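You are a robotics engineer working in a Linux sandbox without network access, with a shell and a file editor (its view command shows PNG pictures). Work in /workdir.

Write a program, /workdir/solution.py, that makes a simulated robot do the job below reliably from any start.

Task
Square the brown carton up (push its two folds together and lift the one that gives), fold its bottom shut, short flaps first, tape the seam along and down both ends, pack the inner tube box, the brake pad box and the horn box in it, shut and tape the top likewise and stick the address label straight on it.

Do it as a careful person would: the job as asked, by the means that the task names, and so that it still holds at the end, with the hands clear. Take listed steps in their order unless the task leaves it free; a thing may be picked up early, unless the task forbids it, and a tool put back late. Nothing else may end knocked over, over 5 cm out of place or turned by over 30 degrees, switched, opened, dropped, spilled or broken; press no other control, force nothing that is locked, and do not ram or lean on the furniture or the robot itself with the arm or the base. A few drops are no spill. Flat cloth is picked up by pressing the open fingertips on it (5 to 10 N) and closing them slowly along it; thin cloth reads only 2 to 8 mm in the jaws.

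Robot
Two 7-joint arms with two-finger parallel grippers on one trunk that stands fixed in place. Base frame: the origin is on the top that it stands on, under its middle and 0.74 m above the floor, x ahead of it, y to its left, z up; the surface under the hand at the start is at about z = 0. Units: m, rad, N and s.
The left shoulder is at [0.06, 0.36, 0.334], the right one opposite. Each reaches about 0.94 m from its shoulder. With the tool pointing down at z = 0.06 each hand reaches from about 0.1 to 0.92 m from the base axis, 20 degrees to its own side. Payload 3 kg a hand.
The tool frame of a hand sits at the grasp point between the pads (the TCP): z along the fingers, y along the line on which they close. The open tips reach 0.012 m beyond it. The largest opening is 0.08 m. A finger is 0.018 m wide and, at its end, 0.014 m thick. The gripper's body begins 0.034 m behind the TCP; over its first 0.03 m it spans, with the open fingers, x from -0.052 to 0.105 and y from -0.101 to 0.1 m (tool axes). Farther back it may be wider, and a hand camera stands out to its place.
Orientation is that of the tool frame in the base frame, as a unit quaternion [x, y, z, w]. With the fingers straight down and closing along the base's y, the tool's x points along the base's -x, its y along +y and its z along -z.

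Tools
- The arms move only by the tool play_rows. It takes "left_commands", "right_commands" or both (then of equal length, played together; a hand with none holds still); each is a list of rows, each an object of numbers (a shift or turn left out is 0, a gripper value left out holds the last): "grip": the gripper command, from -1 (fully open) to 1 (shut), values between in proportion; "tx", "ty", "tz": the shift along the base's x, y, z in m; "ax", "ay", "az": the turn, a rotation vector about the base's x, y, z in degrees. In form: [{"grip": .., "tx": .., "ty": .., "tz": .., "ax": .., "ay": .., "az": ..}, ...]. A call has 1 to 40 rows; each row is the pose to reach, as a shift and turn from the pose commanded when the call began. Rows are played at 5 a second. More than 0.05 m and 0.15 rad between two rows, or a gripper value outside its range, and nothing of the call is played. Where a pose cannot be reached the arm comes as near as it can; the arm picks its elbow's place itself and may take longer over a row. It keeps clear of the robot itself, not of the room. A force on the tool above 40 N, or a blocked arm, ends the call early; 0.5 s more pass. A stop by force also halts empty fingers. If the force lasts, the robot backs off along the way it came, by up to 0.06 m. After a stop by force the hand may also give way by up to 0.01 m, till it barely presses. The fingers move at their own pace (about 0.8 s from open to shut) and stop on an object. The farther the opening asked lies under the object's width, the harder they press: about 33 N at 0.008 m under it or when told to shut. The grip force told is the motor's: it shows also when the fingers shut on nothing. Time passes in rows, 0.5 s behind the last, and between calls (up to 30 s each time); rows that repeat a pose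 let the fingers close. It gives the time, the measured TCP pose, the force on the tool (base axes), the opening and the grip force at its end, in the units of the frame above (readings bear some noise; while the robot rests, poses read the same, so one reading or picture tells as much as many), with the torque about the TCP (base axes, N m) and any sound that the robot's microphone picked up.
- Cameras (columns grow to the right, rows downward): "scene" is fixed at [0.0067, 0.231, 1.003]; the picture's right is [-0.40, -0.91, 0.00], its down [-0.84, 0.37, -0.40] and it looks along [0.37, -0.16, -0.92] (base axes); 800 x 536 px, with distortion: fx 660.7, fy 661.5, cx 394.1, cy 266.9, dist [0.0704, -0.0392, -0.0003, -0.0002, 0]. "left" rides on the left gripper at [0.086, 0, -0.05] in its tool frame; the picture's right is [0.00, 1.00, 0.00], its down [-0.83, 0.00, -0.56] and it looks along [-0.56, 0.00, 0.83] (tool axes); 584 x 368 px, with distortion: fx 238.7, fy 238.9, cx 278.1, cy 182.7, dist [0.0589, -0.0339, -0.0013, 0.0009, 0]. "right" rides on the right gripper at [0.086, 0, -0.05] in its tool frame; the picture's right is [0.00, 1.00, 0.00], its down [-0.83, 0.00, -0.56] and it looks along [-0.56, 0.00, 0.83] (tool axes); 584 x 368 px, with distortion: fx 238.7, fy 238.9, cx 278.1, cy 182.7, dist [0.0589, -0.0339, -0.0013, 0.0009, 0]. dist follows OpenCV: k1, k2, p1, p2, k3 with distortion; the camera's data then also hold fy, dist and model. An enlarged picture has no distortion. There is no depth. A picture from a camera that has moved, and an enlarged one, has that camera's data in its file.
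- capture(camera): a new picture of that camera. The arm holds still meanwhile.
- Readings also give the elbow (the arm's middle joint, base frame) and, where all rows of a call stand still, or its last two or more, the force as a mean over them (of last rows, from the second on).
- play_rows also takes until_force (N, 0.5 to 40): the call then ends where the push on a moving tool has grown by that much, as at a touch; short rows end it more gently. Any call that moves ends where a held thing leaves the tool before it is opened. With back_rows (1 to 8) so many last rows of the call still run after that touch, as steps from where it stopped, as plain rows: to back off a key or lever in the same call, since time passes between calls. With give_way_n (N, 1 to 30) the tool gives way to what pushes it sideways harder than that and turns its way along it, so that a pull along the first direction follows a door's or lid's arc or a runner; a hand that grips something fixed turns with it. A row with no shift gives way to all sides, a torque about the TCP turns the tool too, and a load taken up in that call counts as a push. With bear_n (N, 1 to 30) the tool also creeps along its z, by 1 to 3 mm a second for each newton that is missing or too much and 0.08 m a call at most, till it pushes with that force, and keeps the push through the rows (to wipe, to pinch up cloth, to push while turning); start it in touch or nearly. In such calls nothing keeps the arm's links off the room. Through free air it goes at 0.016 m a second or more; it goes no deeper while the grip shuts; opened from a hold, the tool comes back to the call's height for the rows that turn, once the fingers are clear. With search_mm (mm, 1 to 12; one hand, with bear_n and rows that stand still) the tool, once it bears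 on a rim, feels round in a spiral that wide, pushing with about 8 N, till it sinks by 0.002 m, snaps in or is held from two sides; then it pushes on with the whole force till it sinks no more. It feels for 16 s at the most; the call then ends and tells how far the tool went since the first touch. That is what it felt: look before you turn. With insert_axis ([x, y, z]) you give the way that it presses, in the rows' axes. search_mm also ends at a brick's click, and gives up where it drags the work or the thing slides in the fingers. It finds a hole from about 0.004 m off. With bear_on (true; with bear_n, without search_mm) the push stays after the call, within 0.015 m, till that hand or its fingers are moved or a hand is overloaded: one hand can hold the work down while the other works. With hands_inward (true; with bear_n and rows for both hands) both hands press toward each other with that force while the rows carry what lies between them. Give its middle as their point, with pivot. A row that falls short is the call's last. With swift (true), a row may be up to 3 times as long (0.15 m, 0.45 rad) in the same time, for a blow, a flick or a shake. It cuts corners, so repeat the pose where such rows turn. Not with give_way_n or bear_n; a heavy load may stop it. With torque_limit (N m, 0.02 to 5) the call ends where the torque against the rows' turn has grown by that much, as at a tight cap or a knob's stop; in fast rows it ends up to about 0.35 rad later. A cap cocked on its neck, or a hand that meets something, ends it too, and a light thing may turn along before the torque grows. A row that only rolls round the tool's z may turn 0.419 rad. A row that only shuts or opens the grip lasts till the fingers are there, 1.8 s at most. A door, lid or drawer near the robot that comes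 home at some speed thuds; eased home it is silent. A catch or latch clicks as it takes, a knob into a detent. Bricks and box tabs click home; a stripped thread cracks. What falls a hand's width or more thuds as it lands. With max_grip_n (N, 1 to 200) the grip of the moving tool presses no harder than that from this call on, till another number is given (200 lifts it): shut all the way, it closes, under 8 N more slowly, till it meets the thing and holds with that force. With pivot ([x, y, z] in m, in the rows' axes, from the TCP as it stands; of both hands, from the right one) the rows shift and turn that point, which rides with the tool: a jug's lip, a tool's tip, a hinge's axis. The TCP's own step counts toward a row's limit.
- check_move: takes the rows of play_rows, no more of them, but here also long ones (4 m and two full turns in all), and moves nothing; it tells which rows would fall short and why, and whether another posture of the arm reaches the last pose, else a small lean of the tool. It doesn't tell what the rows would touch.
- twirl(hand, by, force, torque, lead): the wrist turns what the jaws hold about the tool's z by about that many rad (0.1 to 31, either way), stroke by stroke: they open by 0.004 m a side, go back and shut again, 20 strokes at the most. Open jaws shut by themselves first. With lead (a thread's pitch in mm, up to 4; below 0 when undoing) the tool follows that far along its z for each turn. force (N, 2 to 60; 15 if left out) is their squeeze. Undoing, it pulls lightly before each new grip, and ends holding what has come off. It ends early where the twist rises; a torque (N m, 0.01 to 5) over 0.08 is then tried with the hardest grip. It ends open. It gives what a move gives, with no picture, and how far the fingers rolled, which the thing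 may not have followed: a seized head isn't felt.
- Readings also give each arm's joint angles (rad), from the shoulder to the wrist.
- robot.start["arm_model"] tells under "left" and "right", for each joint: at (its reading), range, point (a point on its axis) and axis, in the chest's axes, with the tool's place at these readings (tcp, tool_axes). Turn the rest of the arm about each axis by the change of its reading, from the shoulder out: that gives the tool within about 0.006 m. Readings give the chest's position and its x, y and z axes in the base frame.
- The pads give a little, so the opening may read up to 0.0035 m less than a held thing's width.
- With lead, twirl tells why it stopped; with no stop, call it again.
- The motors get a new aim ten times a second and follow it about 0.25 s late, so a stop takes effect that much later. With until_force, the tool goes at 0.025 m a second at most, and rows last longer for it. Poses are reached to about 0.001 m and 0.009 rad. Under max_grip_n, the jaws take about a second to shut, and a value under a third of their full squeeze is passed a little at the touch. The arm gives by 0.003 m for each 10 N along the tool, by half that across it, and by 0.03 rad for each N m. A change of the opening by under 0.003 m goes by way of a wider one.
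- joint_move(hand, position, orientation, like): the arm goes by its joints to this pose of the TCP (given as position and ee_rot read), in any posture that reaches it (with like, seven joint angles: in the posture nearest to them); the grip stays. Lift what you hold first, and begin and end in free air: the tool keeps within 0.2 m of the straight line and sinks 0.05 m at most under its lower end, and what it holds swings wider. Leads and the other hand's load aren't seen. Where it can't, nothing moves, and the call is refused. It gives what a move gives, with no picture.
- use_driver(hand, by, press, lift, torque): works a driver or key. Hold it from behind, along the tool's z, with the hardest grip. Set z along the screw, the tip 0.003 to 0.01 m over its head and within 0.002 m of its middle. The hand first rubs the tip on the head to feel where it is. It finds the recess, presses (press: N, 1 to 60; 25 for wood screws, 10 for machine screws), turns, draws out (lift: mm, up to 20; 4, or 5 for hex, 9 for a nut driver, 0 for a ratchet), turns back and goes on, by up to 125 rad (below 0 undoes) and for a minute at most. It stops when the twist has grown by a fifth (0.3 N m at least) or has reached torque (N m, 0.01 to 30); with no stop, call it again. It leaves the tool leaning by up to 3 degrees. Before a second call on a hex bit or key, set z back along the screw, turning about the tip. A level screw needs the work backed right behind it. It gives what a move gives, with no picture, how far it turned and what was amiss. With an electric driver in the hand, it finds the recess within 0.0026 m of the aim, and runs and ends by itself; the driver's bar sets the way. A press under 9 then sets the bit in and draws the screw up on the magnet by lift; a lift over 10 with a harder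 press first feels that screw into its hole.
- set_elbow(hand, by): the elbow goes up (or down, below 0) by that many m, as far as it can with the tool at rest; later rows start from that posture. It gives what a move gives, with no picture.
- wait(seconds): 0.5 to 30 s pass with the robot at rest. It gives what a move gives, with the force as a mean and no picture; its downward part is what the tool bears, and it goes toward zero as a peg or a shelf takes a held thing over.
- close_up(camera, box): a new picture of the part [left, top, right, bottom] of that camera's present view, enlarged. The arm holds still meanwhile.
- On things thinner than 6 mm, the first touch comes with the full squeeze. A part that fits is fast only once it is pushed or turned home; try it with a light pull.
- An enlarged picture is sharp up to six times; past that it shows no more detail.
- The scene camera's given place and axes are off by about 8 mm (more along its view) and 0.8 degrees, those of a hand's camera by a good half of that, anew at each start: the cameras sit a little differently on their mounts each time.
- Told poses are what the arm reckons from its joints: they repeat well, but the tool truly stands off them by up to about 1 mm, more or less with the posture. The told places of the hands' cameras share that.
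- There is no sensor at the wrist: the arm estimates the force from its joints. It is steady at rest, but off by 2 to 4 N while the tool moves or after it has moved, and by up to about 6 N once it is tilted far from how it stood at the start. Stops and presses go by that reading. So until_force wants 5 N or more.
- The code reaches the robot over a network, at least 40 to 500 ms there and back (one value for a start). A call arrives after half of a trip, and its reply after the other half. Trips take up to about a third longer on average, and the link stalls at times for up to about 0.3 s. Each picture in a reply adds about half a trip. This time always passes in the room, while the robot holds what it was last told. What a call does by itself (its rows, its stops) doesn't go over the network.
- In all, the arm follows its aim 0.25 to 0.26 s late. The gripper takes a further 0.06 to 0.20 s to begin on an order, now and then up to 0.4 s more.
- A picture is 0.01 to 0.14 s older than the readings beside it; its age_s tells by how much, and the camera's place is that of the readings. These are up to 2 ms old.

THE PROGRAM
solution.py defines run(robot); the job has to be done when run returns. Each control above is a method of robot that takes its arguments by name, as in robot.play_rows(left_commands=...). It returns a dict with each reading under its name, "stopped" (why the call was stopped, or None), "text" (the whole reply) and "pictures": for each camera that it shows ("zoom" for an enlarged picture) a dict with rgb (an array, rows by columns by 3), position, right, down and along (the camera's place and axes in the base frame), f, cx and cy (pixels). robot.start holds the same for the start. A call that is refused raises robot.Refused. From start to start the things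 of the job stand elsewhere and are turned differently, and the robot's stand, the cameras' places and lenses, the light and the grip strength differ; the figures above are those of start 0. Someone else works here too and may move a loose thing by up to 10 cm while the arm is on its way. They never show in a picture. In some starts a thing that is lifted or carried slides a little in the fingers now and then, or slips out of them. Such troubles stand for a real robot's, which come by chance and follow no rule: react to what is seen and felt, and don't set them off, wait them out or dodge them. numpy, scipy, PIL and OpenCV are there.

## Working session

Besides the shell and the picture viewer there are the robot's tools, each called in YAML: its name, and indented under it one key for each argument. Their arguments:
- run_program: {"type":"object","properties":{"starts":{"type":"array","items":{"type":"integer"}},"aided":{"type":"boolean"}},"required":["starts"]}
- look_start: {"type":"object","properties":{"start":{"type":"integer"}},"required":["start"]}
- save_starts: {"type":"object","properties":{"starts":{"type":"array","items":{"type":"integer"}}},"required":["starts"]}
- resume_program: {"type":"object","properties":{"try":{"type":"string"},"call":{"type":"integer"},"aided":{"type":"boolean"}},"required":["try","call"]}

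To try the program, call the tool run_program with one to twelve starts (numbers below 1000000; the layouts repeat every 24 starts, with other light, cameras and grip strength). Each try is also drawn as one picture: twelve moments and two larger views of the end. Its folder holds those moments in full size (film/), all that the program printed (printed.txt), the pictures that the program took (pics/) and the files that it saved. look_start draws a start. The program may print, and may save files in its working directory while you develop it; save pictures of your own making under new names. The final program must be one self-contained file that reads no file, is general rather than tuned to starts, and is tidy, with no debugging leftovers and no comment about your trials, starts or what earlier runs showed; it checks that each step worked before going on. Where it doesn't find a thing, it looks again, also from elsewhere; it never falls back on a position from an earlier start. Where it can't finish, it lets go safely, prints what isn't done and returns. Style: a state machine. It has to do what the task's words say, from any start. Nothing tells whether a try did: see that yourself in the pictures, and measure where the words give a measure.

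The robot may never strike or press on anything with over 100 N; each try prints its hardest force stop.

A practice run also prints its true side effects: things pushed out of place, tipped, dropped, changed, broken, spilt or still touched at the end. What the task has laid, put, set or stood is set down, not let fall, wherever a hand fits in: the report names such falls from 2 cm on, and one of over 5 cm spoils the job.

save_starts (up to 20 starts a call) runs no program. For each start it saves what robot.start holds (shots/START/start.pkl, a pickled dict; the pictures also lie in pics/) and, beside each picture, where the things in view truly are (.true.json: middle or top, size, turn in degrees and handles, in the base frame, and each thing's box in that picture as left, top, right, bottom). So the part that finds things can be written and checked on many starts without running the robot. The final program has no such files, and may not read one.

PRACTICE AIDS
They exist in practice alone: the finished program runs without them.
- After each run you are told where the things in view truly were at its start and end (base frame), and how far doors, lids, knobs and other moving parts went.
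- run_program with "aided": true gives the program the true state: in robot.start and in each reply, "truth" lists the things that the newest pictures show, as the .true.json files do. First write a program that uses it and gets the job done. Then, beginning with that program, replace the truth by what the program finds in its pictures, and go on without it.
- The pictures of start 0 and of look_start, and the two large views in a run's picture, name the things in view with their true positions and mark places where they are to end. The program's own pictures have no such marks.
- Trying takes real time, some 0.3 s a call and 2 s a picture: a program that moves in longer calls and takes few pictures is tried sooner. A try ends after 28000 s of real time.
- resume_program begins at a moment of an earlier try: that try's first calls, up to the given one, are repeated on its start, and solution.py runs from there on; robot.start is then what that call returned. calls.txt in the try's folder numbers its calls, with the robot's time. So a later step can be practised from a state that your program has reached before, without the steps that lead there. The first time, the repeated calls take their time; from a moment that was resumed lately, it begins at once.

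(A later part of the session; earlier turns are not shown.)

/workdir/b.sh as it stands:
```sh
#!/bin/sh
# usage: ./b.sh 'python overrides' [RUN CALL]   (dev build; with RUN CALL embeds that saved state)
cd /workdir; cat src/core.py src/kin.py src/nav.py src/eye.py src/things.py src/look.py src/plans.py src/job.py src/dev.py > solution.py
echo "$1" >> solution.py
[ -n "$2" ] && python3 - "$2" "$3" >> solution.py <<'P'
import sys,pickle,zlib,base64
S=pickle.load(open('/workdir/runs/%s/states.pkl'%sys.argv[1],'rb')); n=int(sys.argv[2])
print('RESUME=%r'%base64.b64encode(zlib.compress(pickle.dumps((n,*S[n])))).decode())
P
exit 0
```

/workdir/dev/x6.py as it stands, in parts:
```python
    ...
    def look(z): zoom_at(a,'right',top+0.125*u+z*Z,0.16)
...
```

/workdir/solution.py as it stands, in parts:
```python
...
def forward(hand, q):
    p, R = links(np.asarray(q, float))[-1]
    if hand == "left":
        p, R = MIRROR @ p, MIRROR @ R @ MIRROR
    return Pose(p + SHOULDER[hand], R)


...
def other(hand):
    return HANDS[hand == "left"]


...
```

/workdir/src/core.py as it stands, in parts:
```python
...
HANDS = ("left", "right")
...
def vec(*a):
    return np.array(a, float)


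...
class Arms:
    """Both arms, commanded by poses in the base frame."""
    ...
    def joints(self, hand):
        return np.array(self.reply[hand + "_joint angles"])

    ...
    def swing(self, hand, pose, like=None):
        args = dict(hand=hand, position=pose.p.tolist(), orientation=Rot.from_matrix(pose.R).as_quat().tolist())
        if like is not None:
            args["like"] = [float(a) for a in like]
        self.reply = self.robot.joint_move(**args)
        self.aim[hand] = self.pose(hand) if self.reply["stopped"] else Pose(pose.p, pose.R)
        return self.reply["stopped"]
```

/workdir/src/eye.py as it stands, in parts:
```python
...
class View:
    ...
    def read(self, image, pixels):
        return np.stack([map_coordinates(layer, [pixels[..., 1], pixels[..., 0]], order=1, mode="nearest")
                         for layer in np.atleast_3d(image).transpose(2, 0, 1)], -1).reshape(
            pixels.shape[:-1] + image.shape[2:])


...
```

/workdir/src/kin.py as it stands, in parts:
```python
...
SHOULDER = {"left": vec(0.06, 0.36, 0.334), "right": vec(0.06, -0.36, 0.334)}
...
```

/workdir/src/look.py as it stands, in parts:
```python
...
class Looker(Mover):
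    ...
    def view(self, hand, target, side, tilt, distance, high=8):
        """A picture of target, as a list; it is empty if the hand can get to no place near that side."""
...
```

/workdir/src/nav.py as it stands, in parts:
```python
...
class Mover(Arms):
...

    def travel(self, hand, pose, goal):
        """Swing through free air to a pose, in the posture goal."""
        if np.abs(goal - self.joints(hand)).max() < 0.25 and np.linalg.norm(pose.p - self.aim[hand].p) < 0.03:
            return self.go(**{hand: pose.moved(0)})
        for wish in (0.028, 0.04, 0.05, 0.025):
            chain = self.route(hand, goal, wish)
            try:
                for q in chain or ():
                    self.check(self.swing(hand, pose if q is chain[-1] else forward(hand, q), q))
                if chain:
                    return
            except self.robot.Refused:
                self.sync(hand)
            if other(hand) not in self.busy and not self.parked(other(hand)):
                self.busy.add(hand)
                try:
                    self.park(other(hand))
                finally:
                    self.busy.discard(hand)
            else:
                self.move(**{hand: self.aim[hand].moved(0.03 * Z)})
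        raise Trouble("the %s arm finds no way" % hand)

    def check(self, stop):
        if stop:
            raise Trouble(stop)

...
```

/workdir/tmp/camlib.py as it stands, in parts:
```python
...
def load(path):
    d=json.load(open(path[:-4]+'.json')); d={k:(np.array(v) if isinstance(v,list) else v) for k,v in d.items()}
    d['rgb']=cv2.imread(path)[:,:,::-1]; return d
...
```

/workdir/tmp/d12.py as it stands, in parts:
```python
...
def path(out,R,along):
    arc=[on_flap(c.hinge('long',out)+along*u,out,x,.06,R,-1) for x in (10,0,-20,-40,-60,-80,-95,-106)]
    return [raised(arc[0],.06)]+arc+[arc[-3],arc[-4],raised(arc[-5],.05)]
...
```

```bash
cd /workdir && cat src/look.py src/eye.py
```

```text
# The views of the whole table: the hand, the point looked at, the side that the camera stands on and its tilt.
SURVEY = [("right", (0.33, -0.38), 180, -5), ("right", (0.28, -0.2), 0, 27), ("right", (0.32, -0.05), -90, 25),
          ("right", (0.34, -0.05), 180, 15), ("left", (0.33, 0.45), 180, -5), ("left", (0.28, 0.3), 0, 27),
          ("left", (0.32, 0.1), 90, 25), ("left", (0.34, 0.05), 180, 15)]
SECOND_SURVEY = [("right", (0.35, -0.5), 90, 20), ("right", (0.25, -0.15), -45, 30), ("right", (0.25, 0.15), -30, 25),
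                 ("left", (0.3, 0.58), -90, 15), ("left", (0.15, 0.35), 30, 35), ("left", (0.42, 0.3), 90, 20)]
# Where each thing is searched for: its model, the region's middle and reach, and the turns that it may have.
SEARCH = {"carton": (Carton(0 * Z, LYING, FLAT), (0.3, 0), (0.2, 0.35), range(-45, 46, 5)),
          "gun": (GUN, (0.47, -0.35), (0.25, 0.35), range(-90, 91, 5)),
          "leaflet": (LEAFLET.placed(0 * Z, LYING), (0.61, 0), (0.09, 0.3), range(-20, 21, 4)),
          "label": (LABEL.placed(LABEL.p, LYING), (0.42, 0.33), (0.18, 0.3), range(-50, 51, 5)),
          **{name: (model, (0.27, 0.25), (0.3, 0.5), range(0, 180, 10)) for name, model in BOXES.items()}}
FOUND = 0.4


class Looker(Mover):
    """Arms that find the things with their hand cameras and keep track of them."""

    def __init__(self, robot):
        super().__init__(robot)
        self.cameras = {h: Camera() for h in HANDS}
        self.things = {}
        self.ends = [0.0, 0.0]

    @property
    def carton(self):
        return self.things["carton"]

    def note(self, name, thing):
        self.things[name] = thing
        self.blocks.update(thing.blocks(name))

    def forget(self, name):
        """The thing no longer stands in the way."""
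        for key in self.things[name].blocks(name):
            self.blocks.pop(key, None)

    def picture(self, hand):
        self.robot.wait(seconds=0.5)
        hiding = [POLE]
        for h in HANDS:
            centres, radii, link = balls(h, self.joints(h), self.load[h])
            hiding.append(np.column_stack([centres, 1.1 * radii])[(link < 5) | (link == 7) | (h != hand)])
            pose, half = self.pose(h), self.width(h) / 2
            hiding.append([(*(pose.p + pose.R @ vec(0, side * (half + y), z)), radius) for side in (1, -1)
                           for y, z, radius in ((0.007, 0.002, 0.02), (0.016, -0.016, 0.02), (0.024, -0.032, 0.023))])
        hiding = np.concatenate(hiding)
        return View(self.robot.capture(camera=hand)["pictures"][hand], self.cameras[hand], hiding[:, :3], hiding[:, 3])

    def view(self, hand, target, side, tilt, distance, high=8):
        """A picture of target, as a list; it is empty if the hand can get to no place near that side."""
        options = [{hand: [view_pose(target, heading(side + d), k * tilt, far * distance, high)]}
                   for k, far in ((1, 1), (0.5, 1.2)) for d in (0, 20, -20, 45, -45, 75, -75)]
        room, plan, tracks = self.choose(options, tries=len(options))
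        if room < 0.01:
            return []
        self.enter(plan, tracks)
        return [self.picture(hand)]

    def tour(self, stops):
        return [view for hand, xy, side, tilt in stops if hand not in self.busy
                for view in self.view(hand, vec(*xy, 0), side, tilt, 0.45, 0)]

    def seek(self, views, name, thing, reach, turns):
        """The thing's best place in the views, within reach of where it is given."""
        rival = {"brake pad box": "gun", "label": "leaflet"}.get(name)
        avoid = self.things[rival].blocks(rival).values() if rival in self.things else ()
        return search(views, thing, reach, turns, avoid)

    def seek_anywhere(self, views, name):
        model, middle, reach, turns = SEARCH[name]
        if name == "carton" and name in self.things:
            model = self.carton
        return self.seek(views, name, model.placed((*middle, model.p[2]), model.R), reach, turns)

    def survey_table(self):
        """Find all the things, and learn the cameras' colours and mounts from the same pictures."""
        views, self.things = [], {}
        for stops in (SURVEY, SECOND_SURVEY):
            views += self.tour(stops)
            for camera in self.cameras.values():
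                learn_table([view for view in views if view.camera is camera])
            for name in SEARCH:
                self.things[name] = self.seek_anywhere(views, name)
            found = fit(views, list(self.things.values()), list(self.cameras.values()), (12, 8, 8, 5, 5, 3, 2, 2))
            missing = [name for name, thing in zip(SEARCH, found) if thing.match < (0.2 if name == "leaflet" else FOUND)]
            if not missing:
                self.blocks = {}
                for name, thing in zip(SEARCH, found):
                    self.note(name, thing)
                return self.measure_table(views)
        raise Trouble("not found: " + ", ".join(missing))

    def views_of(self, name, hands):
        thing = self.things[name]
        target, distance = (thing.p + 0.03 * Z, 0.38) if name == "carton" else (thing.block().p, 0.3)
        sides = {"left": 60, "right": -60}
        stops = [(h, sides[h]) for h in hands] + [(hands[0], -sides[hands[0]] / 3)] * (len(hands) == 1)
        return [view for hand, side in stops for view in self.view(hand, target, side, 28, distance)]

    def find(self, name, hands=HANDS, others=()):
        """Look at a thing where it should be, or may be like one of the others; failing that, all over the table."""
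        thing = self.things[name]
        views = self.views_of(name, hands)
        turns = range(0, 180, 10) if name in BOXES else range(-40, 41, 5)
        best = fit(views, [thing])[0]
        if views and best.match < 0.85:
            guesses = [*others] + [self.seek(views, name, guess, (0.11, 0.11), turns) for guess in (thing, *others)]
            best = max([best] + [fit(views, [guess])[0] for guess in guesses], key=lambda t: t.match - 0.04 * (t is not best))
        for stops in (SURVEY, SECOND_SURVEY):
            if best.match < FOUND:
                views += self.tour(stops)
                best = fit(views, [self.seek_anywhere(views, name)])[0]
        if best.match < FOUND:
            raise Trouble("the %s is not to be seen" % name)
        self.note(name, best)
        return best

    def confirm(self, name, hands):
        """Make sure, from where these hands are now, that nobody has moved the thing."""
        thing, views = self.things[name], [self.picture(hand) for hand in hands]
        now = fit(views, [thing], spans=(24, 12, 8, 5, 3))[0]
        inner = np.array([thing.at(*part.mean(0) + 0.6 * (corner - part.mean(0))) for part in thing.parts for corner in part])
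        filled, count = share(views, thing.edge, inner)
        shift = np.linalg.norm(now.block().p - thing.block().p)
        if (now.match > FOUND and shift > 0.008) or (filled * count).sum() < 0.6 * count.sum():
            raise Trouble("the %s has moved" % name)

    def measure_table(self, views):
        """Find the table's two ends: where, beyond the outermost things, its colour ends."""
        ys = np.concatenate([thing.corners()[:, 1] for thing in self.things.values()])
        for k, (first, step) in enumerate(((ys.min(), -0.01), (ys.max(), 0.01))):
            outward = first + step * np.arange(2, 40)
            taken, count = share(views, "not table", np.stack(np.meshgrid(np.arange(0.15, 0.5, 0.01), outward, 0), -1)[:, :, 0])
            bare = ((taken < 0.3) & (count > 0)).mean(1) > 0.6
            self.ends[k] = outward[np.append(bare[:-1], False).argmin()] - step

    def on_table(self, points):
        return self.ends[0] + 0.035 < points[:, 1].min() and points[:, 1].max() < self.ends[1] - 0.025


def ramp(value, low, high):
    return np.clip((value - low) / (high - low), 0, 1)


class Camera:
    """What has been learnt of a hand's camera: how it sits off its told place, and the table's colour in it."""

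    def __init__(self):
        self.mount = np.zeros(6)
        self.table = None


class View:
    """A picture, its camera's place, and how far off the robot's own parts block it."""

    def __init__(self, picture, camera, centres, radii):
        self.camera = camera
        self.p = np.array(picture["position"], float)
        self.R = np.column_stack([picture[k] for k in ("right", "down", "along")])
        self.focal = vec(picture["f"], picture.get("fy", picture["f"]))
        self.middle = vec(picture["cx"], picture["cy"])
        self.dist = picture.get("dist", np.zeros(5))
        red, green, blue = np.log(cv2.GaussianBlur(np.float32(picture["rgb"]), (0, 0), 0.6) + 4).transpose(2, 0, 1)
        self.tone = np.stack([red - green, blue - green, green], -1)
        self.maps = {}
        rows, columns = np.mgrid[0:green.shape[0]:4, 0:green.shape[1]:4]
        rays = np.stack([(columns - self.middle[0]) / self.focal[0], (rows - self.middle[1]) / self.focal[1],
                         np.ones(rows.shape)], -1)
        centres = (centres - self.p) @ self.R
        along = rays / np.linalg.norm(rays, axis=-1, keepdims=True) @ centres.T
        hit = (along > 0) & ((centres ** 2).sum(1) - along ** 2 < radii ** 2)
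        self.clear = np.where(hit, centres[:, 2], 9.0).min(-1)

    def project(self, points, change=0):
        """Pixels and depths of points in the base frame."""
        mount = self.camera.mount + change
        q = (points - self.p) @ self.R - mount[3:]
        q = q - np.cross(mount[:3], q)
        depth = q[..., 2]
        x, y = (np.clip(q[..., k] / np.maximum(depth, 0.01), -1.5, 1.5) for k in (0, 1))
        k1, k2, p1, p2, k3 = self.dist
        r2 = x * x + y * y
        gain = 1 + k1 * r2 + k2 * r2 ** 2 + k3 * r2 ** 3
        bent = np.stack([x * gain + 2 * p1 * x * y + p2 * (r2 + 2 * x * x),
                         y * gain + p1 * (r2 + 2 * y * y) + 2 * p2 * x * y], -1)
        return bent * self.focal + self.middle, np.where(r2 < 2.2, depth, -1.0)

    def sees(self, pixels, depth):
        size = np.array(self.tone.shape[1::-1])
        inside = ((pixels > 3) & (pixels < size - 4)).all(-1) & (depth > 0.02)
        cell = np.clip(pixels / 4 + 0.5, 0, np.array(self.clear.shape[::-1]) - 1).astype(int)
        return inside & (depth < self.clear[cell[..., 1], cell[..., 0]])

    def colour(self, name):
        """How surely each pixel has this colour, judged against the table's."""
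        if name not in self.maps:
            u, v, light = (self.tone - self.camera.table).transpose(2, 0, 1)
            warm, off = 0.63 * u - 0.78 * v, 0.78 * u + 0.63 * v
            self.maps[name] = np.float32({
                "brown": lambda: ramp(warm, 0.28, 0.42) * ramp(abs(off), 0.24, 0.14),
                "white": lambda: ramp(warm, 0.06, 0.16) * ramp(warm, 0.42, 0.32) * ramp(abs(off), 0.2, 0.1)
                * ramp(light, -0.2, 0.1),
                "red": lambda: ramp(off, 0.15, 0.4),
                "green": lambda: ramp(off, -0.15, -0.35) * ramp(v, 0.0, -0.15) * ramp(u, 0.05, -0.1),
                "blue": lambda: ramp(warm, -0.12, -0.35) * ramp(v, 0.05, 0.2),
                "not table": lambda: np.maximum(ramp(np.hypot(u, v), 0.1, 0.26), ramp(light, 0.35, 0.55)),
            }[name]())
        return self.maps[name]

    def read(self, image, pixels):
        return np.stack([map_coordinates(layer, [pixels[..., 1], pixels[..., 0]], order=1, mode="nearest")
                         for layer in np.atleast_3d(image).transpose(2, 0, 1)], -1).reshape(
            pixels.shape[:-1] + image.shape[2:])


def learn_table(views):
    """Find the table's colour in one camera's views: the commonest among the bluer ones in front of the robot."""
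    floor = np.stack(np.meshgrid(np.arange(0.15, 0.5, 0.01), np.arange(-0.3, 0.45, 0.01), 0), -1).reshape(-1, 3)
    tones = []
    for view in views:
        pixels, depth = view.project(floor)
        tones.append(view.read(view.tone, pixels[view.sees(pixels, depth)]))
    tones = np.concatenate(tones)
    table = tones[np.argsort(tones[:, 0] - tones[:, 1])[len(tones) // 5]]
    for _ in range(5):
        table = np.median(tones[np.linalg.norm(tones[:, :2] - table[:2], axis=1) < 0.08], 0)
    views[0].camera.table = table


def share(views, colour, points):
    """For each point, the share of the views that show this colour there, and the number that see it."""
    total, count = 0.0, 0
    for view in views:
        pixels, depth = view.project(points)
        seen = view.sees(pixels, depth)
        total, count = total + seen * view.read(view.colour(colour), pixels), count + seen
    return total / np.maximum(count, 1), count


def cuboid(low, high):
    return np.array(list(itertools.product(*zip(low, high))), float)


class Thing:
    """A thing on the table, as convex parts in its own axes; colour tells it from others, edge from what is behind it."""

    slack = vec(0.05, 0.05, 0.5)
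    beside = ()
    solids = {}
    match = 0.0

    def __init__(self, parts, colour, edge=None, p=(0, 0, 0), R=np.eye(3)):
        self.parts, self.colour, self.edge = parts, colour, edge or colour
        self.p, self.R = np.array(p, float), np.array(R, float)

    @property
    def yaw(self):
        return math.atan2(self.R[1, 0], self.R[0, 0])

    def at(self, *local):
        return self.p + self.R @ vec(*local)

    def placed(self, p, R):
        new = copy.copy(self)
        new.p, new.R = np.array(p, float), np.array(R, float)
        return new

    def varied(self, change):
        return self.placed(self.p + vec(*change[:2], 0), turn(Z, change[2]) @ self.R)

    def corners(self):
        return self.p + np.concatenate(self.parts) @ self.R.T

    def points(self):
        """Points along the edges and diagonals of its parts."""
        a, b = np.array([pair for part in self.parts for pair in itertools.combinations(part, 2)]).swapaxes(0, 1)
        return self.p + np.concatenate([a + t * (b - a) for t in np.linspace(0, 1, 6)]) @ self.R.T

    def block(self):
        local = np.concatenate(self.parts)
        return Block(self.at(*(local.min(0) + local.max(0)) / 2), self.R, np.ptp(local, axis=0))

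    def blocks(self, name):
        """The blocks that stand for it in planning."""
        return {key: Block(self.at(*b.p), self.R @ b.R, b.size) for key, b in self.solids.items()} or {name: self.block()}


def search(views, thing, reach, turns, avoid=(), cell=0.006):
    """The thing, shifted by up to reach (x, y) and turned by one of turns to where its colour fills it best."""
    inner = np.array([0.45 * (a + b) + 0.1 * part.mean(0) for part in thing.parts
                      for a, b in itertools.combinations_with_replacement(part, 2)])
    inner = np.unique(np.round(inner / 0.008), axis=0) * 0.008
    signs = [1] * len(inner) + [-1] * len(thing.beside)
    inner = np.array([*inner, *thing.beside]) @ thing.R.T
    steps = np.round(np.array(reach) / cell).astype(int)
    rim = int(np.linalg.norm(inner[:, :2], axis=1).max() / cell) + 2
    xs, ys = (thing.p[k] + cell * np.arange(-steps[k] - rim, steps[k] + rim + 1) for k in (0, 1))
    heights, level = np.unique(np.round((thing.p[2] + inner[:, 2]) / 0.015) * 0.015, return_inverse=True)
    grid = np.stack(np.meshgrid(heights, xs, ys, indexing="ij"), -1)[..., [1, 2, 0]]
    filled, count = share(views, thing.colour, grid)
    if thing.edge != thing.colour:
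        filled = 0.6 * filled + 0.4 * share(views, thing.edge, grid)[0]
    filled = (filled * count + 0.3) / (count + 1)
    for block in avoid:
        filled[block.distance(grid) < 0] = 0
    best = (-math.inf, None)
    for angle in turns:
        cells = np.round(inner @ turn(Z, rad(angle)).T / cell).astype(int) + rim
        score = sum(sign * filled[k, i:i + 2 * steps[0] + 1, j:j + 2 * steps[1] + 1]
                    for sign, k, (i, j, _) in zip(signs, level, cells))
        if score.max() > best[0]:
            shift = cell * (np.unravel_index(score.argmax(), score.shape) - steps)
            best = (score.max(), np.pad([*shift, rad(angle)], (0, len(thing.slack) - 3)))
    return thing.varied(best[1])


def outline(view, thing):
    """Points on the thing's outline in a view: the two corners that each lies between, how far along, its normal."""
    pixels, depth = view.project(thing.corners())
    hulls, first = [], 0
    for part in thing.parts:
        own = slice(first, first + len(part))
        if depth[own].min() > 0.02:
            a = first + cv2.convexHull(np.float32(pixels[own]), returnPoints=False)[:, 0]
            side = pixels[np.roll(a, -1)] - pixels[a]
            length = np.linalg.norm(side, axis=1) + 1e-9
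            hulls.append((a, np.roll(a, -1), side[:, ::-1] * (1, -1) / length[:, None], length))
        first += len(part)
    if not hulls:
        return np.zeros(0, int), np.zeros(0, int), np.zeros((0, 1)), np.zeros((0, 2))
    a, b, normal, length = map(np.concatenate, zip(*hulls))
    count = np.round(length / 5).astype(int)
    t = np.concatenate([(np.arange(n) + 0.5) / max(n, 1) for n in count])[:, None]
    a, b, normal = (np.repeat(v, count, 0) for v in (a, b, normal))
    outside = pixels[a] + t * (pixels[b] - pixels[a]) + 0.3 * normal
    keep = np.all([(outside @ n.T - (pixels[c] * n).sum(1)).max(1) > 0 for c, _, n, _ in hulls], 0)
    return a[keep], b[keep], t[keep], normal[keep]


def edges(view, colour, pixels, normal, span):
    """How far out along each normal the colour ends, and how clearly."""
    s = np.arange(-span - 3, span + 3.1, 0.5)
    profile = view.read(view.colour(colour), pixels[:, None] + s[:, None] * normal[:, None])
    summed = np.cumsum(profile, 1)
    inner, outer = (summed[:, 6:-6] - summed[:, :-12]) / 6, (summed[:, 12:] - summed[:, 6:-6]) / 6
    k = ((inner - outer) * (1 - 0.3 * (s[6:-6] / span) ** 2)).argmax(1)
    row = np.arange(len(k))
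    drop = np.maximum(-np.diff(profile, axis=1), 0)[row[:, None], k[:, None] + np.arange(3, 10)]
    return s[k + 3] + 0.25 + 0.5 * (drop @ np.arange(7)) / (drop.sum(1) + 1e-6), (inner - outer)[row, k]


def fit(views, things, cameras=(), spans=(12, 8, 5, 3, 2, 2)):
    """Fit the things' outlines to the views, and with them the mounts of these cameras.

    Each thing comes back with its match: the share of its visible outline that lies on an edge.
    """
    slack = np.concatenate([np.append(t.slack, 0.7) for t in things] + [[0.008] * 3 + [0.005] * 3] * len(cameras))
    starts = np.cumsum([0] + [len(t.slack) + 1 for t in things] + [6] * len(cameras))
    state = np.zeros(len(slack))
    state[starts[len(things)]:] = np.ravel([c.mount for c in cameras])
    for span in spans:
        H, g = np.diag(slack ** -2.0), -state / slack ** 2
        found = []
        for thing, i, j in zip(things, starts, starts[1:]):
            now = thing.varied(state[i:j - 1])
            corners = np.array([now.corners()] + [thing.varied(state[i:j - 1] + d).corners()
                                                  for d in np.diag(1e-3 * thing.slack)])
            hits = shown = 0
            for view in views:
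                a, b, t, normal = outline(view, now)
                points = corners[:, a] + t * (corners[:, b] - corners[:, a])
                pixels, depth = view.project(points)
                seen = view.sees(pixels[0] + 3 * normal, depth[0]) & view.sees(pixels[0], depth[0])
                if not seen.any():
                    continue
                points, pixels, normal = points[0, seen], pixels[:, seen], normal[seen]
                offset, clear = edges(view, thing.edge, pixels[0], normal, span)
                offset -= state[j - 1]
                J = np.zeros((len(offset), len(state)))
                J[:, i:j - 1] = ((pixels[1:] - pixels[0]) * normal).sum(-1).T / (1e-3 * thing.slack)
                J[:, j - 1] = 1
                if view.camera in cameras:
                    k = starts[len(things) + cameras.index(view.camera)]
                    J[:, k:k + 6] = np.array([((view.project(points, d)[0] - pixels[0]) * normal).sum(-1)
                                              for d in 1e-5 * np.eye(6)]).T / 1e-5
                weight = ramp(clear, 0.25, 0.6) / (1 + (offset / (0.35 * span)) ** 2) / (0.5 * span) ** 2
                H, g = H + (J.T * weight) @ J, g + (J.T * weight) @ offset
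                hits, shown = hits + np.sum((clear > 0.35) & (abs(offset) < 1.5)), shown + len(offset)
            found.append(hits / (shown + 10))
        state = state + np.linalg.solve(H, g)
        for camera, k in zip(cameras, starts[len(things):]):
            camera.mount = state[k:k + 6]
    out = [thing.varied(state[i:j - 1]) for thing, i, j in zip(things, starts, starts[1:])]
    for thing, match in zip(out, found):
        thing.match = match
    return out
```

```bash
cd /workdir && cat > tmp/r1.py <<'E'
import pickle,sys,numpy as np
sys.path.insert(0,'/workdir')
np.set_printoptions(precision=3,suppress=True,linewidth=200)
import solution as S
L=pickle.load(open('runs/%s/log.pkl'%sys.argv[1],'rb'))
last=None
for i,(n,k,r) in enumerate(L):
    if n=='refused':
        h=k['hand']; q=np.array(last[h+'_joint angles']); g=np.array(k['like'])
        print(i,h,'from',np.array(last[h+'_position']),q,'\n   to',np.array(k['position']),g, 'd',g-q)
        t=np.linspace(0,1,11)[:,None]; Q=q+(g-q)*t
        P=np.array([S.forward(h,x).p for x in Q]); print('   z',P[:,2]); print('   tilt',np.degrees([np.arccos(-S.forward(h,x).R[2,2]) for x in Q]))
        print('   other',np.array(last[S.other(h)+'_position']))
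    else: last=r
print(L[-1][2]['text'])
E
python3 tmp/r1.py 042_start12; cat runs/042_start12/calls.txt | tail -22 | cut -c1-200
```

```text
68 left from [0. 0. 0.] [-2. -1.  2.  2.  0.  2.  0.] 
   to [0. 1. 0.] [-2.  1.  2.  2. -1.  2.  1.] d [-0.  2. -0.  0. -2.  1.  0.]
   z [0. 0. 0. 0. 0. 0. 0. 0. 0. 0. 0.]
   tilt [54. 56. 58. 60. 61. 61. 59. 56. 52. 46. 40.]
   other [ 0. -1.  0.]
70 left from [0. 0. 0.] [-2. -1.  2.  2.  0.  2.  0.] 
   to [0. 1. 0.] [-2.  1.  2.  2. -1.  2.  1.] d [-0.  2. -0.  0. -1.  0.  0.]
   z [0. 0. 0. 0. 0. 0. 0. 0. 0. 0. 0.]
   tilt [54. 57. 59. 62. 63. 63. 61. 57. 53. 47. 40.]
   other [ 0. -1.  0.]
72 left from [0. 0. 0.] [-2. -1.  2.  2.  0.  2.  0.] 
   to [0. 1. 0.] [-2.  1.  2.  2. -1.  2.  1.] d [-0.  2.  0.  0. -1.  0.  0.]
   z [0. 0. 0. 0. 0. 0. 0. 0. 0. 0. 0.]
   tilt [54. 57. 60. 63. 64. 64. 62. 59. 53. 47. 40.]
   other [ 0. -1.  0.]
74 left from [0. 0. 0.] [-2. -1.  1.  2.  0.  2.  0.] 
   to [0. 1. 0.] [-2.  1.  2.  2. -1.  2.  1.] d [-0.  2.  0.  0. -1.  0.  0.]
   z [0. 0. 0. 0. 0. 0. 0. 0. 0. 0. 0.]
   tilt [54. 58. 61. 64. 66. 66. 64. 60. 54. 48. 40.]
   other [ 0. -1.  0.]
clock: 137.2
left_position: [0.3489, 0.4785, 0.2929]
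left_ee_rot: [-0.463, 0.761, 0.325, -0.317]
left_wrist_force: [0.5, -0.4, -1.8]
left_moment: [0.13, 0.02, 0.01]
left_width: 0.0458
left_grip_force: 32.2
left_joint angles: [-1.707, -1.002, 1.401, 2.36, 0.202, 1.724, 0.257]
left_elbow: [0.176, 0.1151, 0.516]
right_position: [0.4842, -0.5492, 0.4148]
right_ee_rot: [0.0, 1.0, -0.002, -0.001]
right_wrist_force: [0.6, 0.8, -1.6]
right_moment: [-0.03, 0.18, 0.17]
right_width: 0.08
right_grip_force: 0.0
right_joint angles: [-0.443, -0.3, 0.023, 2.18, 0.002, 1.262, -0.422]
right_elbow: [0.0478, -0.352, 0.6601]
left joints allow a turn about the tool's z of: [4.538, -2.269]
chest position: [0.0001, -0.0, 0.3341]
chest axes: [[1.0, 0.0, 0.0], [0.0, 1.0, 0.0], [0.0, 0.0, 1.0]]
50 99.8 s joint_move
51 101.0 s wait
52 101.3 s capture
53 105.1 s joint_move
54 106.3 s wait
55 106.5 s capture
56 108.3 s joint_move
57 112.7 s joint_move
58 115.5 s joint_move
59 116.8 s wait
60 117.0 s capture
61 121.7 s joint_move
62 123.0 s wait
63 123.2 s capture
64 126.1 s play_rows
65 127.9 s play_rows
66 130.1 s play_rows
67 132.4 s joint_move
68 133.6 s play_rows
69 134.8 s play_rows
70 136.0 s play_rows
71 137.2 s play_rows
```

```bash
cd /workdir && sed -i 's/^import solution as S/import solution as S\nnp.set_printoptions(precision=3,suppress=True,linewidth=200)/' tmp/r1.py && python3 tmp/r1.py 042_start12 | head -12; python3 - <<'E'
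import pickle,sys,numpy as np
sys.path.insert(0,'/workdir')
import solution as S
np.set_printoptions(precision=3,suppress=True,linewidth=200)
L=pickle.load(open('runs/042_start12/log.pkl','rb'))
last=L[0][2]
for i,(n,k,r) in enumerate(L):
    if n=='joint_move':
        h=k['hand']; q=np.array(last[h+'_joint angles']); g=np.array(r[h+'_joint angles'])
        print(i,h,'d',g-q,'err',np.abs(g-np.array(k['like'])).max().round(2),'dt %.1f'%(r['clock']-last['clock']), np.array(r[h+'_position']))
    if n!='refused': last={**last,**r}
for t in L[0][2]['truth']: print(t['name'],np.array(t.get('centre',0)),t.get('yaw'))
E
```

```text
68 left from [0.349 0.479 0.172] [-1.841 -1.035  1.702  2.421  0.398  1.52   0.328] 
   to [0.31  0.526 0.128] [-1.983  1.416  1.547  2.48  -1.147  2.047  0.552] d [-0.142  2.451 -0.155  0.059 -1.545  0.527  0.224]
   z [0.172 0.191 0.209 0.224 0.232 0.232 0.223 0.206 0.183 0.156 0.128]
   tilt [54.16  56.177 58.464 60.333 61.267 60.931 59.173 56.006 51.575 46.13  40.   ]
   other [ 0.484 -0.549  0.415]
70 left from [0.349 0.479 0.203] [-1.796 -1.019  1.618  2.417  0.344  1.569  0.316] 
   to [0.31  0.526 0.128] [-1.983  1.416  1.547  2.48  -1.147  2.047  0.552] d [-0.187  2.435 -0.071  0.063 -1.491  0.478  0.236]
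   z [0.203 0.216 0.227 0.236 0.238 0.233 0.221 0.203 0.179 0.153 0.128]
   tilt [54.097 56.66  59.443 61.699 62.87  62.601 60.74  57.319 52.515 46.618 40.   ]
   other [ 0.484 -0.549  0.415]
72 left from [0.349 0.478 0.233] [-1.761 -1.005  1.543  2.405  0.293  1.62   0.302] 
   to [0.31  0.526 0.128] [-1.983  1.416  1.547  2.48  -1.147  2.047  0.552] d [-0.222  2.421  0.004  0.075 -1.44   0.427  0.25 ]
2 right d [ 0.735 -0.026 -1.171 -0.152  0.089  0.288 -0.672] err 0.1 dt 2.9 [ 0.598 -0.242  0.457]
3 right d [ 0.464  0.56  -0.866  0.469  0.18   0.377 -0.429] err 0.03 dt 2.3 [ 0.404 -0.38   0.355]
6 right d [-0.632 -0.461  0.356  0.316  0.272 -0.133 -0.159] err 0.02 dt 2.5 [ 0.336 -0.4    0.227]
7 right d [-0.173 -0.592  0.965  0.16  -0.696 -0.536 -1.353] err 0.02 dt 2.7 [ 0.363 -0.255  0.245]
8 right d [-0.094 -0.18   0.283 -0.01  -0.15  -0.199 -0.459] err 0.01 dt 1.6 [ 0.405 -0.2    0.341]
11 right d [ 0.389 -0.087 -0.085 -0.029 -0.081  0.337  1.893] err 0.05 dt 3.9 [ 0.32  -0.163  0.345]
14 right d [ 0.232  0.262 -0.129 -0.232  0.431  0.004  1.507] err 0.06 dt 3.3 [ 0.288 -0.05   0.359]
17 left d [-0.812  0.444  0.442 -0.002  0.138  0.033  0.339] err 0.17 dt 2.9 [0.381 0.588 0.198]
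18 left d [-0.829  0.513  1.494 -0.246 -0.507  0.711  0.188] err 0.04 dt 3.2 [0.405 0.451 0.355]
21 left d [-0.155  0.44   0.468  0.541 -0.319 -0.683 -2.612] err 0.08 dt 4.8 [0.405 0.3   0.341]
24 left d [ 0.468  0.078  0.021 -0.032  0.027  0.346  2.007] err 0.04 dt 4.0 [0.321 0.214 0.345]
27 right d [-1.881  0.161  0.575 -0.201 -0.034 -0.096 -1.368] err 0.01 dt 4.5 [ 0.485 -0.55   0.414]
28 left d [ 0.071 -0.548  0.049 -0.272  0.644 -0.229  1.391] err 0.07 dt 2.7 [0.288 0.05  0.359]
31 right d [-0.128  0.319  0.336  0.059 -0.154  0.24   0.178] err 0.13 dt 9.3 [ 0.436 -0.471  0.25 ]
32 right d [-1.218  0.621  1.595 -0.073 -0.18   0.423  0.693] err 0.02 dt 3.3 [ 0.404 -0.38   0.355]
35 right d [-0.207  0.096  0.565  0.455 -0.214 -0.815 -2.711] err 0.11 dt 4.9 [ 0.405 -0.2    0.341]
38 left d [ 0.4   -0.401 -0.944 -0.128  0.073 -0.15  -0.607] err 0.04 dt 2.9 [0.477 0.184 0.248]
39 left d [ 0.759 -0.396 -1.541 -0.069 -0.051  0.052 -0.82 ] err 0.01 dt 3.5 [0.484 0.549 0.415]
40 right d [ 0.465  0.17  -0.104 -0.04  -0.079  0.405  1.946] err 0.05 dt 3.5 [ 0.32  -0.163  0.345]
43 right d [-0.013 -0.393  0.041 -0.202  0.585 -0.154  1.335] err 0.1 dt 3.1 [ 0.288 -0.05   0.36 ]
46 left d [-0.86   0.211  1.091 -0.276 -0.145  0.314  0.491] err 0.09 dt 3.2 [0.532 0.476 0.403]
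47 left d [-0.69   0.623  0.867  0.241 -0.228  0.346  0.159] err 0.04 dt 2.3 [0.404 0.45  0.355]
50 left d [-0.152  0.431  0.462  0.54  -0.322 -0.683 -2.617] err 0.08 dt 4.8 [0.405 0.3   0.34 ]
53 left d [ 0.468  0.082  0.023 -0.034  0.029  0.35   2.007] err 0.04 dt 4.1 [0.32  0.214 0.345]
56 right d [ 0.095 -0.375 -0.249 -0.128 -0.011 -0.085 -0.25 ] err 0.03 dt 2.0 [ 0.382 -0.056  0.283]
57 right d [ 0.994 -0.438 -2.173 -0.073  0.053 -0.011 -1.192] err 0.02 dt 4.4 [ 0.484 -0.549  0.415]
58 left d [ 0.069 -0.544  0.045 -0.268  0.643 -0.234  1.39 ] err 0.07 dt 2.8 [0.287 0.05  0.359]
61 left d [-0.195 -1.932 -0.918  0.393  1.255  0.738 -1.449] err 0.11 dt 4.9 [0.28  0.388 0.127]
67 left d [-0.078  0.389  0.149 -0.352 -0.825 -0.566  0.764] err 0.03 dt 2.3 [0.349 0.479 0.172]
brown carton [0.371 0.019 0.002] -94.0
inner tube box [0.284 0.276 0.025] 4.0
brown carton inside 0 -94.0
brake pad box [0.227 0.378 0.015] -121.0
horn box [0.392 0.42  0.023] -157.0
address label [0.499 0.243 0.075] -87.0
carton leaflet [ 0.634 -0.075  0.133] -89.0
brown carton front top flap [0.462 0.014 0.002] None
brown carton left top flap [0.461 0.049 0.008] None
brown carton back top flap [ 0.452 -0.146  0.011] None
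brown carton left wall [0.373 0.054 0.008] None
brown carton back wall [ 0.361 -0.14   0.011] None
label feeder [0.525 0.244 0.038] -87.0
brown carton left bottom flap [0.286 0.06  0.008] None
brown carton front bottom flap [0.28  0.025 0.002] None
brown carton back bottom flap [ 0.27  -0.134  0.011] None
```

```bash
cd /workdir && cat src/core.py src/kin.py > solution.py && cat >> solution.py <<'E'
np.set_printoptions(precision=2,suppress=True,linewidth=200)
def run(robot):
    a=Arms(robot); g=vec(-1.983,1.416,1.547,2.48,-1.147,2.047,0.552)
    for it in range(5):
        q=a.joints('left')
        for t in (1,.9,.8,.7,.6,.5,.4,.3,.2,.1):
            m=q+(g-q)*t
            try:
                a.swing('left',forward('left',m),m); print(it,t,'ok',a.joints('left'),m,a.reply['left_elbow'],a.reply['clock']); break
            except robot.Refused as e: print(it,t,str(e)[:100]) if t in (1,.1) else 0
        if np.abs(a.joints('left')-g).max()<.15: break
E
```

```text
(no output)
```

resume_program:
  try: "042_start12"
  call: 67
  aided: true

```text
start 12: the program ran to its end; ended at 143 s after 14 calls; force stops 0; side effects: pc pads is still touched; picture: runs/043_start12/film.png
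truly, at the start (base frame, m): brown carton middle [0.371, 0.019, 0.002], turned -94.0 degrees; inner tube box middle [0.284, 0.276, 0.025], turned 4.0 degrees; brown carton inside top [0.327, 0.022, 0.084], turned -94.0 degrees; brake pad box middle [0.227, 0.378, 0.015], turned -121.0 degrees; horn box middle [0.392, 0.42, 0.023], turned -157.0 degrees; address label middle [0.499, 0.243, 0.075], turned -87.0 degrees; carton leaflet middle [0.634, -0.075, 0.133], turned -89.0 degrees; brown carton front top flap middle [0.462, 0.014, 0.002], turned to 0.0 degrees (shut 90.0, open 0.0); brown carton left top flap middle [0.461, 0.049, 0.008], turned to 0.0 degrees (shut 90.0, open 0.0); brown carton back top flap middle [0.452, -0.146, 0.011], turned to 0.0 degrees (shut 90.0, open 0.0); brown carton left wall middle [0.373, 0.054, 0.008], turned to 2.0 degrees (shut 90.0, open 0.0); brown carton back wall middle [0.361, -0.14, 0.011], turned to 178.0 degrees (shut 90.0, open 0.0); label feeder middle [0.525, 0.244, 0.038], turned -87.0 degrees; brown carton left bottom flap middle [0.286, 0.06, 0.008], turned to 0.0 degrees (shut 90.0, open 0.0); brown carton front bottom flap middle [0.28, 0.025, 0.002], turned to 0.0 degrees (shut 90.0, open 0.0); brown carton back bottom flap middle [0.27, -0.134, 0.011], turned to 0.0 degrees (shut 90.0, open 0.0)
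truly, at the end (base frame, m): brown carton middle [0.371, 0.019, 0.002], turned -94.0 degrees; inner tube box middle [0.284, 0.276, 0.025], turned 4.0 degrees; brown carton inside top [0.327, 0.022, 0.084], turned -94.0 degrees; brake pad box middle [0.303, 0.526, 0.116], turned -180.0 degrees; horn box middle [0.392, 0.42, 0.023], turned -157.0 degrees; address label middle [0.499, 0.243, 0.075], turned -87.0 degrees; label feeder middle [0.525, 0.244, 0.038], turned -87.0 degrees; red tape gun middle [0.328, -0.4, 0.029], turned 28.0 degrees
truly, parts that move: brown carton front top flap turns from 90 (shut) to 0 (open) degrees: 0 at the start, 0 to 0 on the way, 0 at the end; brown carton left top flap turns from 90 (shut) to 0 (open) degrees: 0 at the start, 0 to 0 on the way, 0 at the end; brown carton back top flap turns from 90 (shut) to 0 (open) degrees: 0 at the start, 0 to 0 on the way, 0 at the end; brown carton left wall turns from 90 (shut) to 0 (open) degrees: 2 at the start, 2 to 2 on the way, 2 at the end; brown carton back wall turns from 90 (shut) to 0 (open) degrees: 178 at the start, 178 to 178 on the way, 178 at the end; brown carton left bottom flap turns from 90 (shut) to 0 (open) degrees: 0 at the start, 0 to 0 on the way, 0 at the end; brown carton front bottom flap turns from 90 (shut) to 0 (open) degrees: 0 at the start, 0 to 0 on the way, 0 at the end; brown carton back bottom flap turns from 90 (shut) to 0 (open) degrees: 0 at the start, 0 to 0 on the way, 0 at the end
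0 1 it found no way there; nothing moved
0 0.4 ok [-1.87 -0.1   1.62  2.44 -0.2   1.72  0.38] [-1.9  -0.05  1.64  2.44 -0.22  1.73  0.42] [0.1497, 0.35, 0.648] 136.3
1 1 it found no way there; nothing moved
1 0.5 ok [-1.94  0.61  1.59  2.47 -0.66  1.86  0.45] [-1.93  0.66  1.58  2.46 -0.67  1.89  0.47] [0.072, 0.559, 0.593] 140.6
2 1 ok [-1.98  1.33  1.53  2.48 -1.11  1.98  0.52] [-1.98  1.42  1.55  2.48 -1.15  2.05  0.55] [0.0132, 0.675, 0.4059] 142.8
```

```bash
cd /workdir && python3 - <<'E'
import re
s=open('src/nav.py').read()
s=s.replace('''    def travel(self, hand, pose, goal):''','''    def sweep(self, hand, pose, goal):
        """One straight swing of the joints; in halves where the robot refuses the whole."""
        try:
            self.check(self.swing(hand, pose, goal))
        except self.robot.Refused:
            if np.abs(goal - self.joints(hand)).max() < 0.5:
                raise
            half = (goal + self.joints(hand)) / 2
            self.sweep(hand, forward(hand, half), half)
            self.sweep(hand, pose, goal)

    def travel(self, hand, pose, goal):''')
s=s.replace("self.check(self.swing(hand, pose if q is chain[-1] else forward(hand, q), q))","self.sweep(hand, pose if q is chain[-1] else forward(hand, q), q)")
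open('src/nav.py','w').write(s)
s=open('src/look.py').read()
s=s.replace('''        sides = {"left": 60, "right": -60}
        stops = [(h, sides[h]) for h in hands] + [(hands[0], -sides[hands[0]] / 3)] * (len(hands) == 1)
        return [view for hand, side in stops for view in self.view(hand, target, side, 28, distance)]
''','''        stops = [(h, side * np.sign(SHOULDER[h][1])) for side in (60, -20, -100, 150) for h in hands]
        stops += [(h, side) for side in (0, 90, -90) for h in HANDS if h not in hands and h not in self.busy]
        views = (view for hand, side in stops for view in self.view(hand, target, side, 28, distance))
        return list(itertools.islice(views, 2))
''')
open('src/look.py','w').write(s)
E
./b.sh 'ONCE=True;LOUD=("square","invert")'
```

```text
(no output)
```

run_program:
  starts: [12]
  aided: true

```text
start 12: the program ran to its end; ended at 280 s after 133 calls; force stops 0; side effects: none; picture: runs/044_start12/film.png
truly, at the start (base frame, m): brown carton middle [0.371, 0.019, 0.002], turned -94.0 degrees; inner tube box middle [0.284, 0.276, 0.025], turned 4.0 degrees; brown carton inside top [0.327, 0.022, 0.084], turned -94.0 degrees; brake pad box middle [0.227, 0.378, 0.015], turned -121.0 degrees; horn box middle [0.392, 0.42, 0.023], turned -157.0 degrees; address label middle [0.499, 0.243, 0.075], turned -87.0 degrees; carton leaflet middle [0.634, -0.075, 0.133], turned -89.0 degrees; brown carton front top flap middle [0.462, 0.014, 0.002], turned to 0.0 degrees (shut 90.0, open 0.0); brown carton left top flap middle [0.461, 0.049, 0.008], turned to 0.0 degrees (shut 90.0, open 0.0); brown carton back top flap middle [0.452, -0.146, 0.011], turned to 0.0 degrees (shut 90.0, open 0.0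); brown carton left wall middle [0.373, 0.054, 0.008], turned to 2.0 degrees (shut 90.0, open 0.0); brown carton back wall middle [0.361, -0.14, 0.011], turned to 178.0 degrees (shut 90.0, open 0.0); label feeder middle [0.525, 0.244, 0.038], turned -87.0 degrees; brown carton left bottom flap middle [0.286, 0.06, 0.008], turned to 0.0 degrees (shut 90.0, open 0.0); brown carton front bottom flap middle [0.28, 0.025, 0.002], turned to 0.0 degrees (shut 90.0, open 0.0); brown carton back bottom flap middle [0.27, -0.134, 0.011], turned to 0.0 degrees (shut 90.0, open 0.0)
truly, at the end (base frame, m): brown carton middle [0.332, -0.082, 0.002], turned -88.0 degrees; inner tube box middle [0.522, 0.42, 0.025], turned 90.0 degrees; brake pad box middle [0.268, 0.499, 0.015], turned -180.0 degrees; horn box middle [0.392, 0.42, 0.023], turned -157.0 degrees; address label middle [0.499, 0.243, 0.075], turned -87.0 degrees; brown carton back wall middle [0.333, -0.121, 0.161], turned to 103.9 degrees (shut 90.0, open 0.0); brown carton back top flap middle [0.424, -0.118, 0.161], turned to 0.0 degrees (shut 90.0, open 0.0); brown carton back bottom flap middle [0.242, -0.123, 0.161], turned to 0.0 degrees (shut 90.0, open 0.0); brown carton right wall middle [0.335, -0.218, 0.081], turned to 76.2 degrees (shut 90.0, open 0.0); brown carton right top flap middle [0.423, -0.216, 0.081], turned to -0.0 degrees (shut 90.0, open 0.0); brown carton right bottom flap middle [0.248, -0.221, 0.081], turned to -0.0 degrees (shut 90.0, open 0.0); brown carton left top flap middle [0.417, 0.018, 0.082], turned to 0.0 degrees (shut 90.0, open 0.0); brown carton left wall middle [0.329, 0.015, 0.082], turned to 76.2 degrees (shut 90.0, open 0.0); brown carton left bottom flap middle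 [0.242, 0.013, 0.082], turned to 0.0 degrees (shut 90.0, open 0.0); brown carton front top flap middle [0.423, -0.08, 0.002], turned to 0.3 degrees (shut 90.0, open 0.0); carton leaflet middle [0.634, -0.075, 0.133], turned -89.0 degrees
truly, parts that move: brown carton front top flap turns from 90 (shut) to 0 (open) degrees: 0 at the start, 0 to 0.3 on the way, 0.3 at the end; brown carton left top flap turns from 90 (shut) to 0 (open) degrees: 0 at the start, 0 to 0 on the way, 0 at the end; brown carton back top flap turns from 90 (shut) to 0 (open) degrees: 0 at the start, 0 to 0 on the way, 0 at the end; brown carton left wall turns from 90 (shut) to 0 (open) degrees: 2 at the start, 2 to 134.1 on the way, 76.2 at the end; brown carton back wall turns from 90 (shut) to 0 (open) degrees: 178 at the start, 45.9 to 178 on the way, 103.9 at the end; brown carton left bottom flap turns from 90 (shut) to 0 (open) degrees: 0 at the start, 0 to 0 on the way, 0 at the end; brown carton front bottom flap turns from 90 (shut) to 0 (open) degrees: 0 at the start, 0 to 0.1 on the way, 0.1 at the end; brown carton back bottom flap turns from 90 (shut) to 0 (open) degrees: 0 at the start, 0 to 0 on the way, 0 at the end
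0 survey: ends[-64.  56.]
  REFUSED joint_move left it found no way there; nothing moved
  REFUSED joint_move left it found no way there; nothing moved
30 make_room: brake err(0.4,1.1,-1) m0.85 [#7 15] l-brak w45.8 put[27. 50.]
54 make_room: inner err(4.8,1.5,-0) m0.90 [#3 15] l-inne w50.9 put[52. 43.]
71 make_room: gun err(-2.3,-0.7,-1) m0.88 [#0 15 |r joints 15@0/7 at gun roll 5] r-gun w22.0 put[ 33. -51.]
91 make_room: [#0 25] (332,-106,-1 a2 m0.86) err(1.6,-2.0,1.4,-1.0 a0)
107 square: [#2 15] 
    l[-0 0 0] r[ 0 -0 0] c[ 331 -104 6] 0 a2  
    l[-1 -1 0] r[-1 2 0] c[ 331 -104 6] 0 a2  
    l[-1 14 0] r[ 0 -13 0] c[ 331 -106 7] 0 a2  
    l[-1 1 -0] r[ 0 -0 1] c[332 -81 89] 1 a109  
    l[-1 -2 0] r[-0 -0 2] c[331 -81 81] 1 a105  
    r[1 0 2] c[332 -33 61] 1 a134  
    r[ 0 -1 -0] c[ 332 -102 81] 2 a76  (334,-103,1 a77 m0.84) err(1.5,-1.4,0.4,-0.6 a1)
square: the carton did not stay square
CRASH RuntimeError('no recovery')
```

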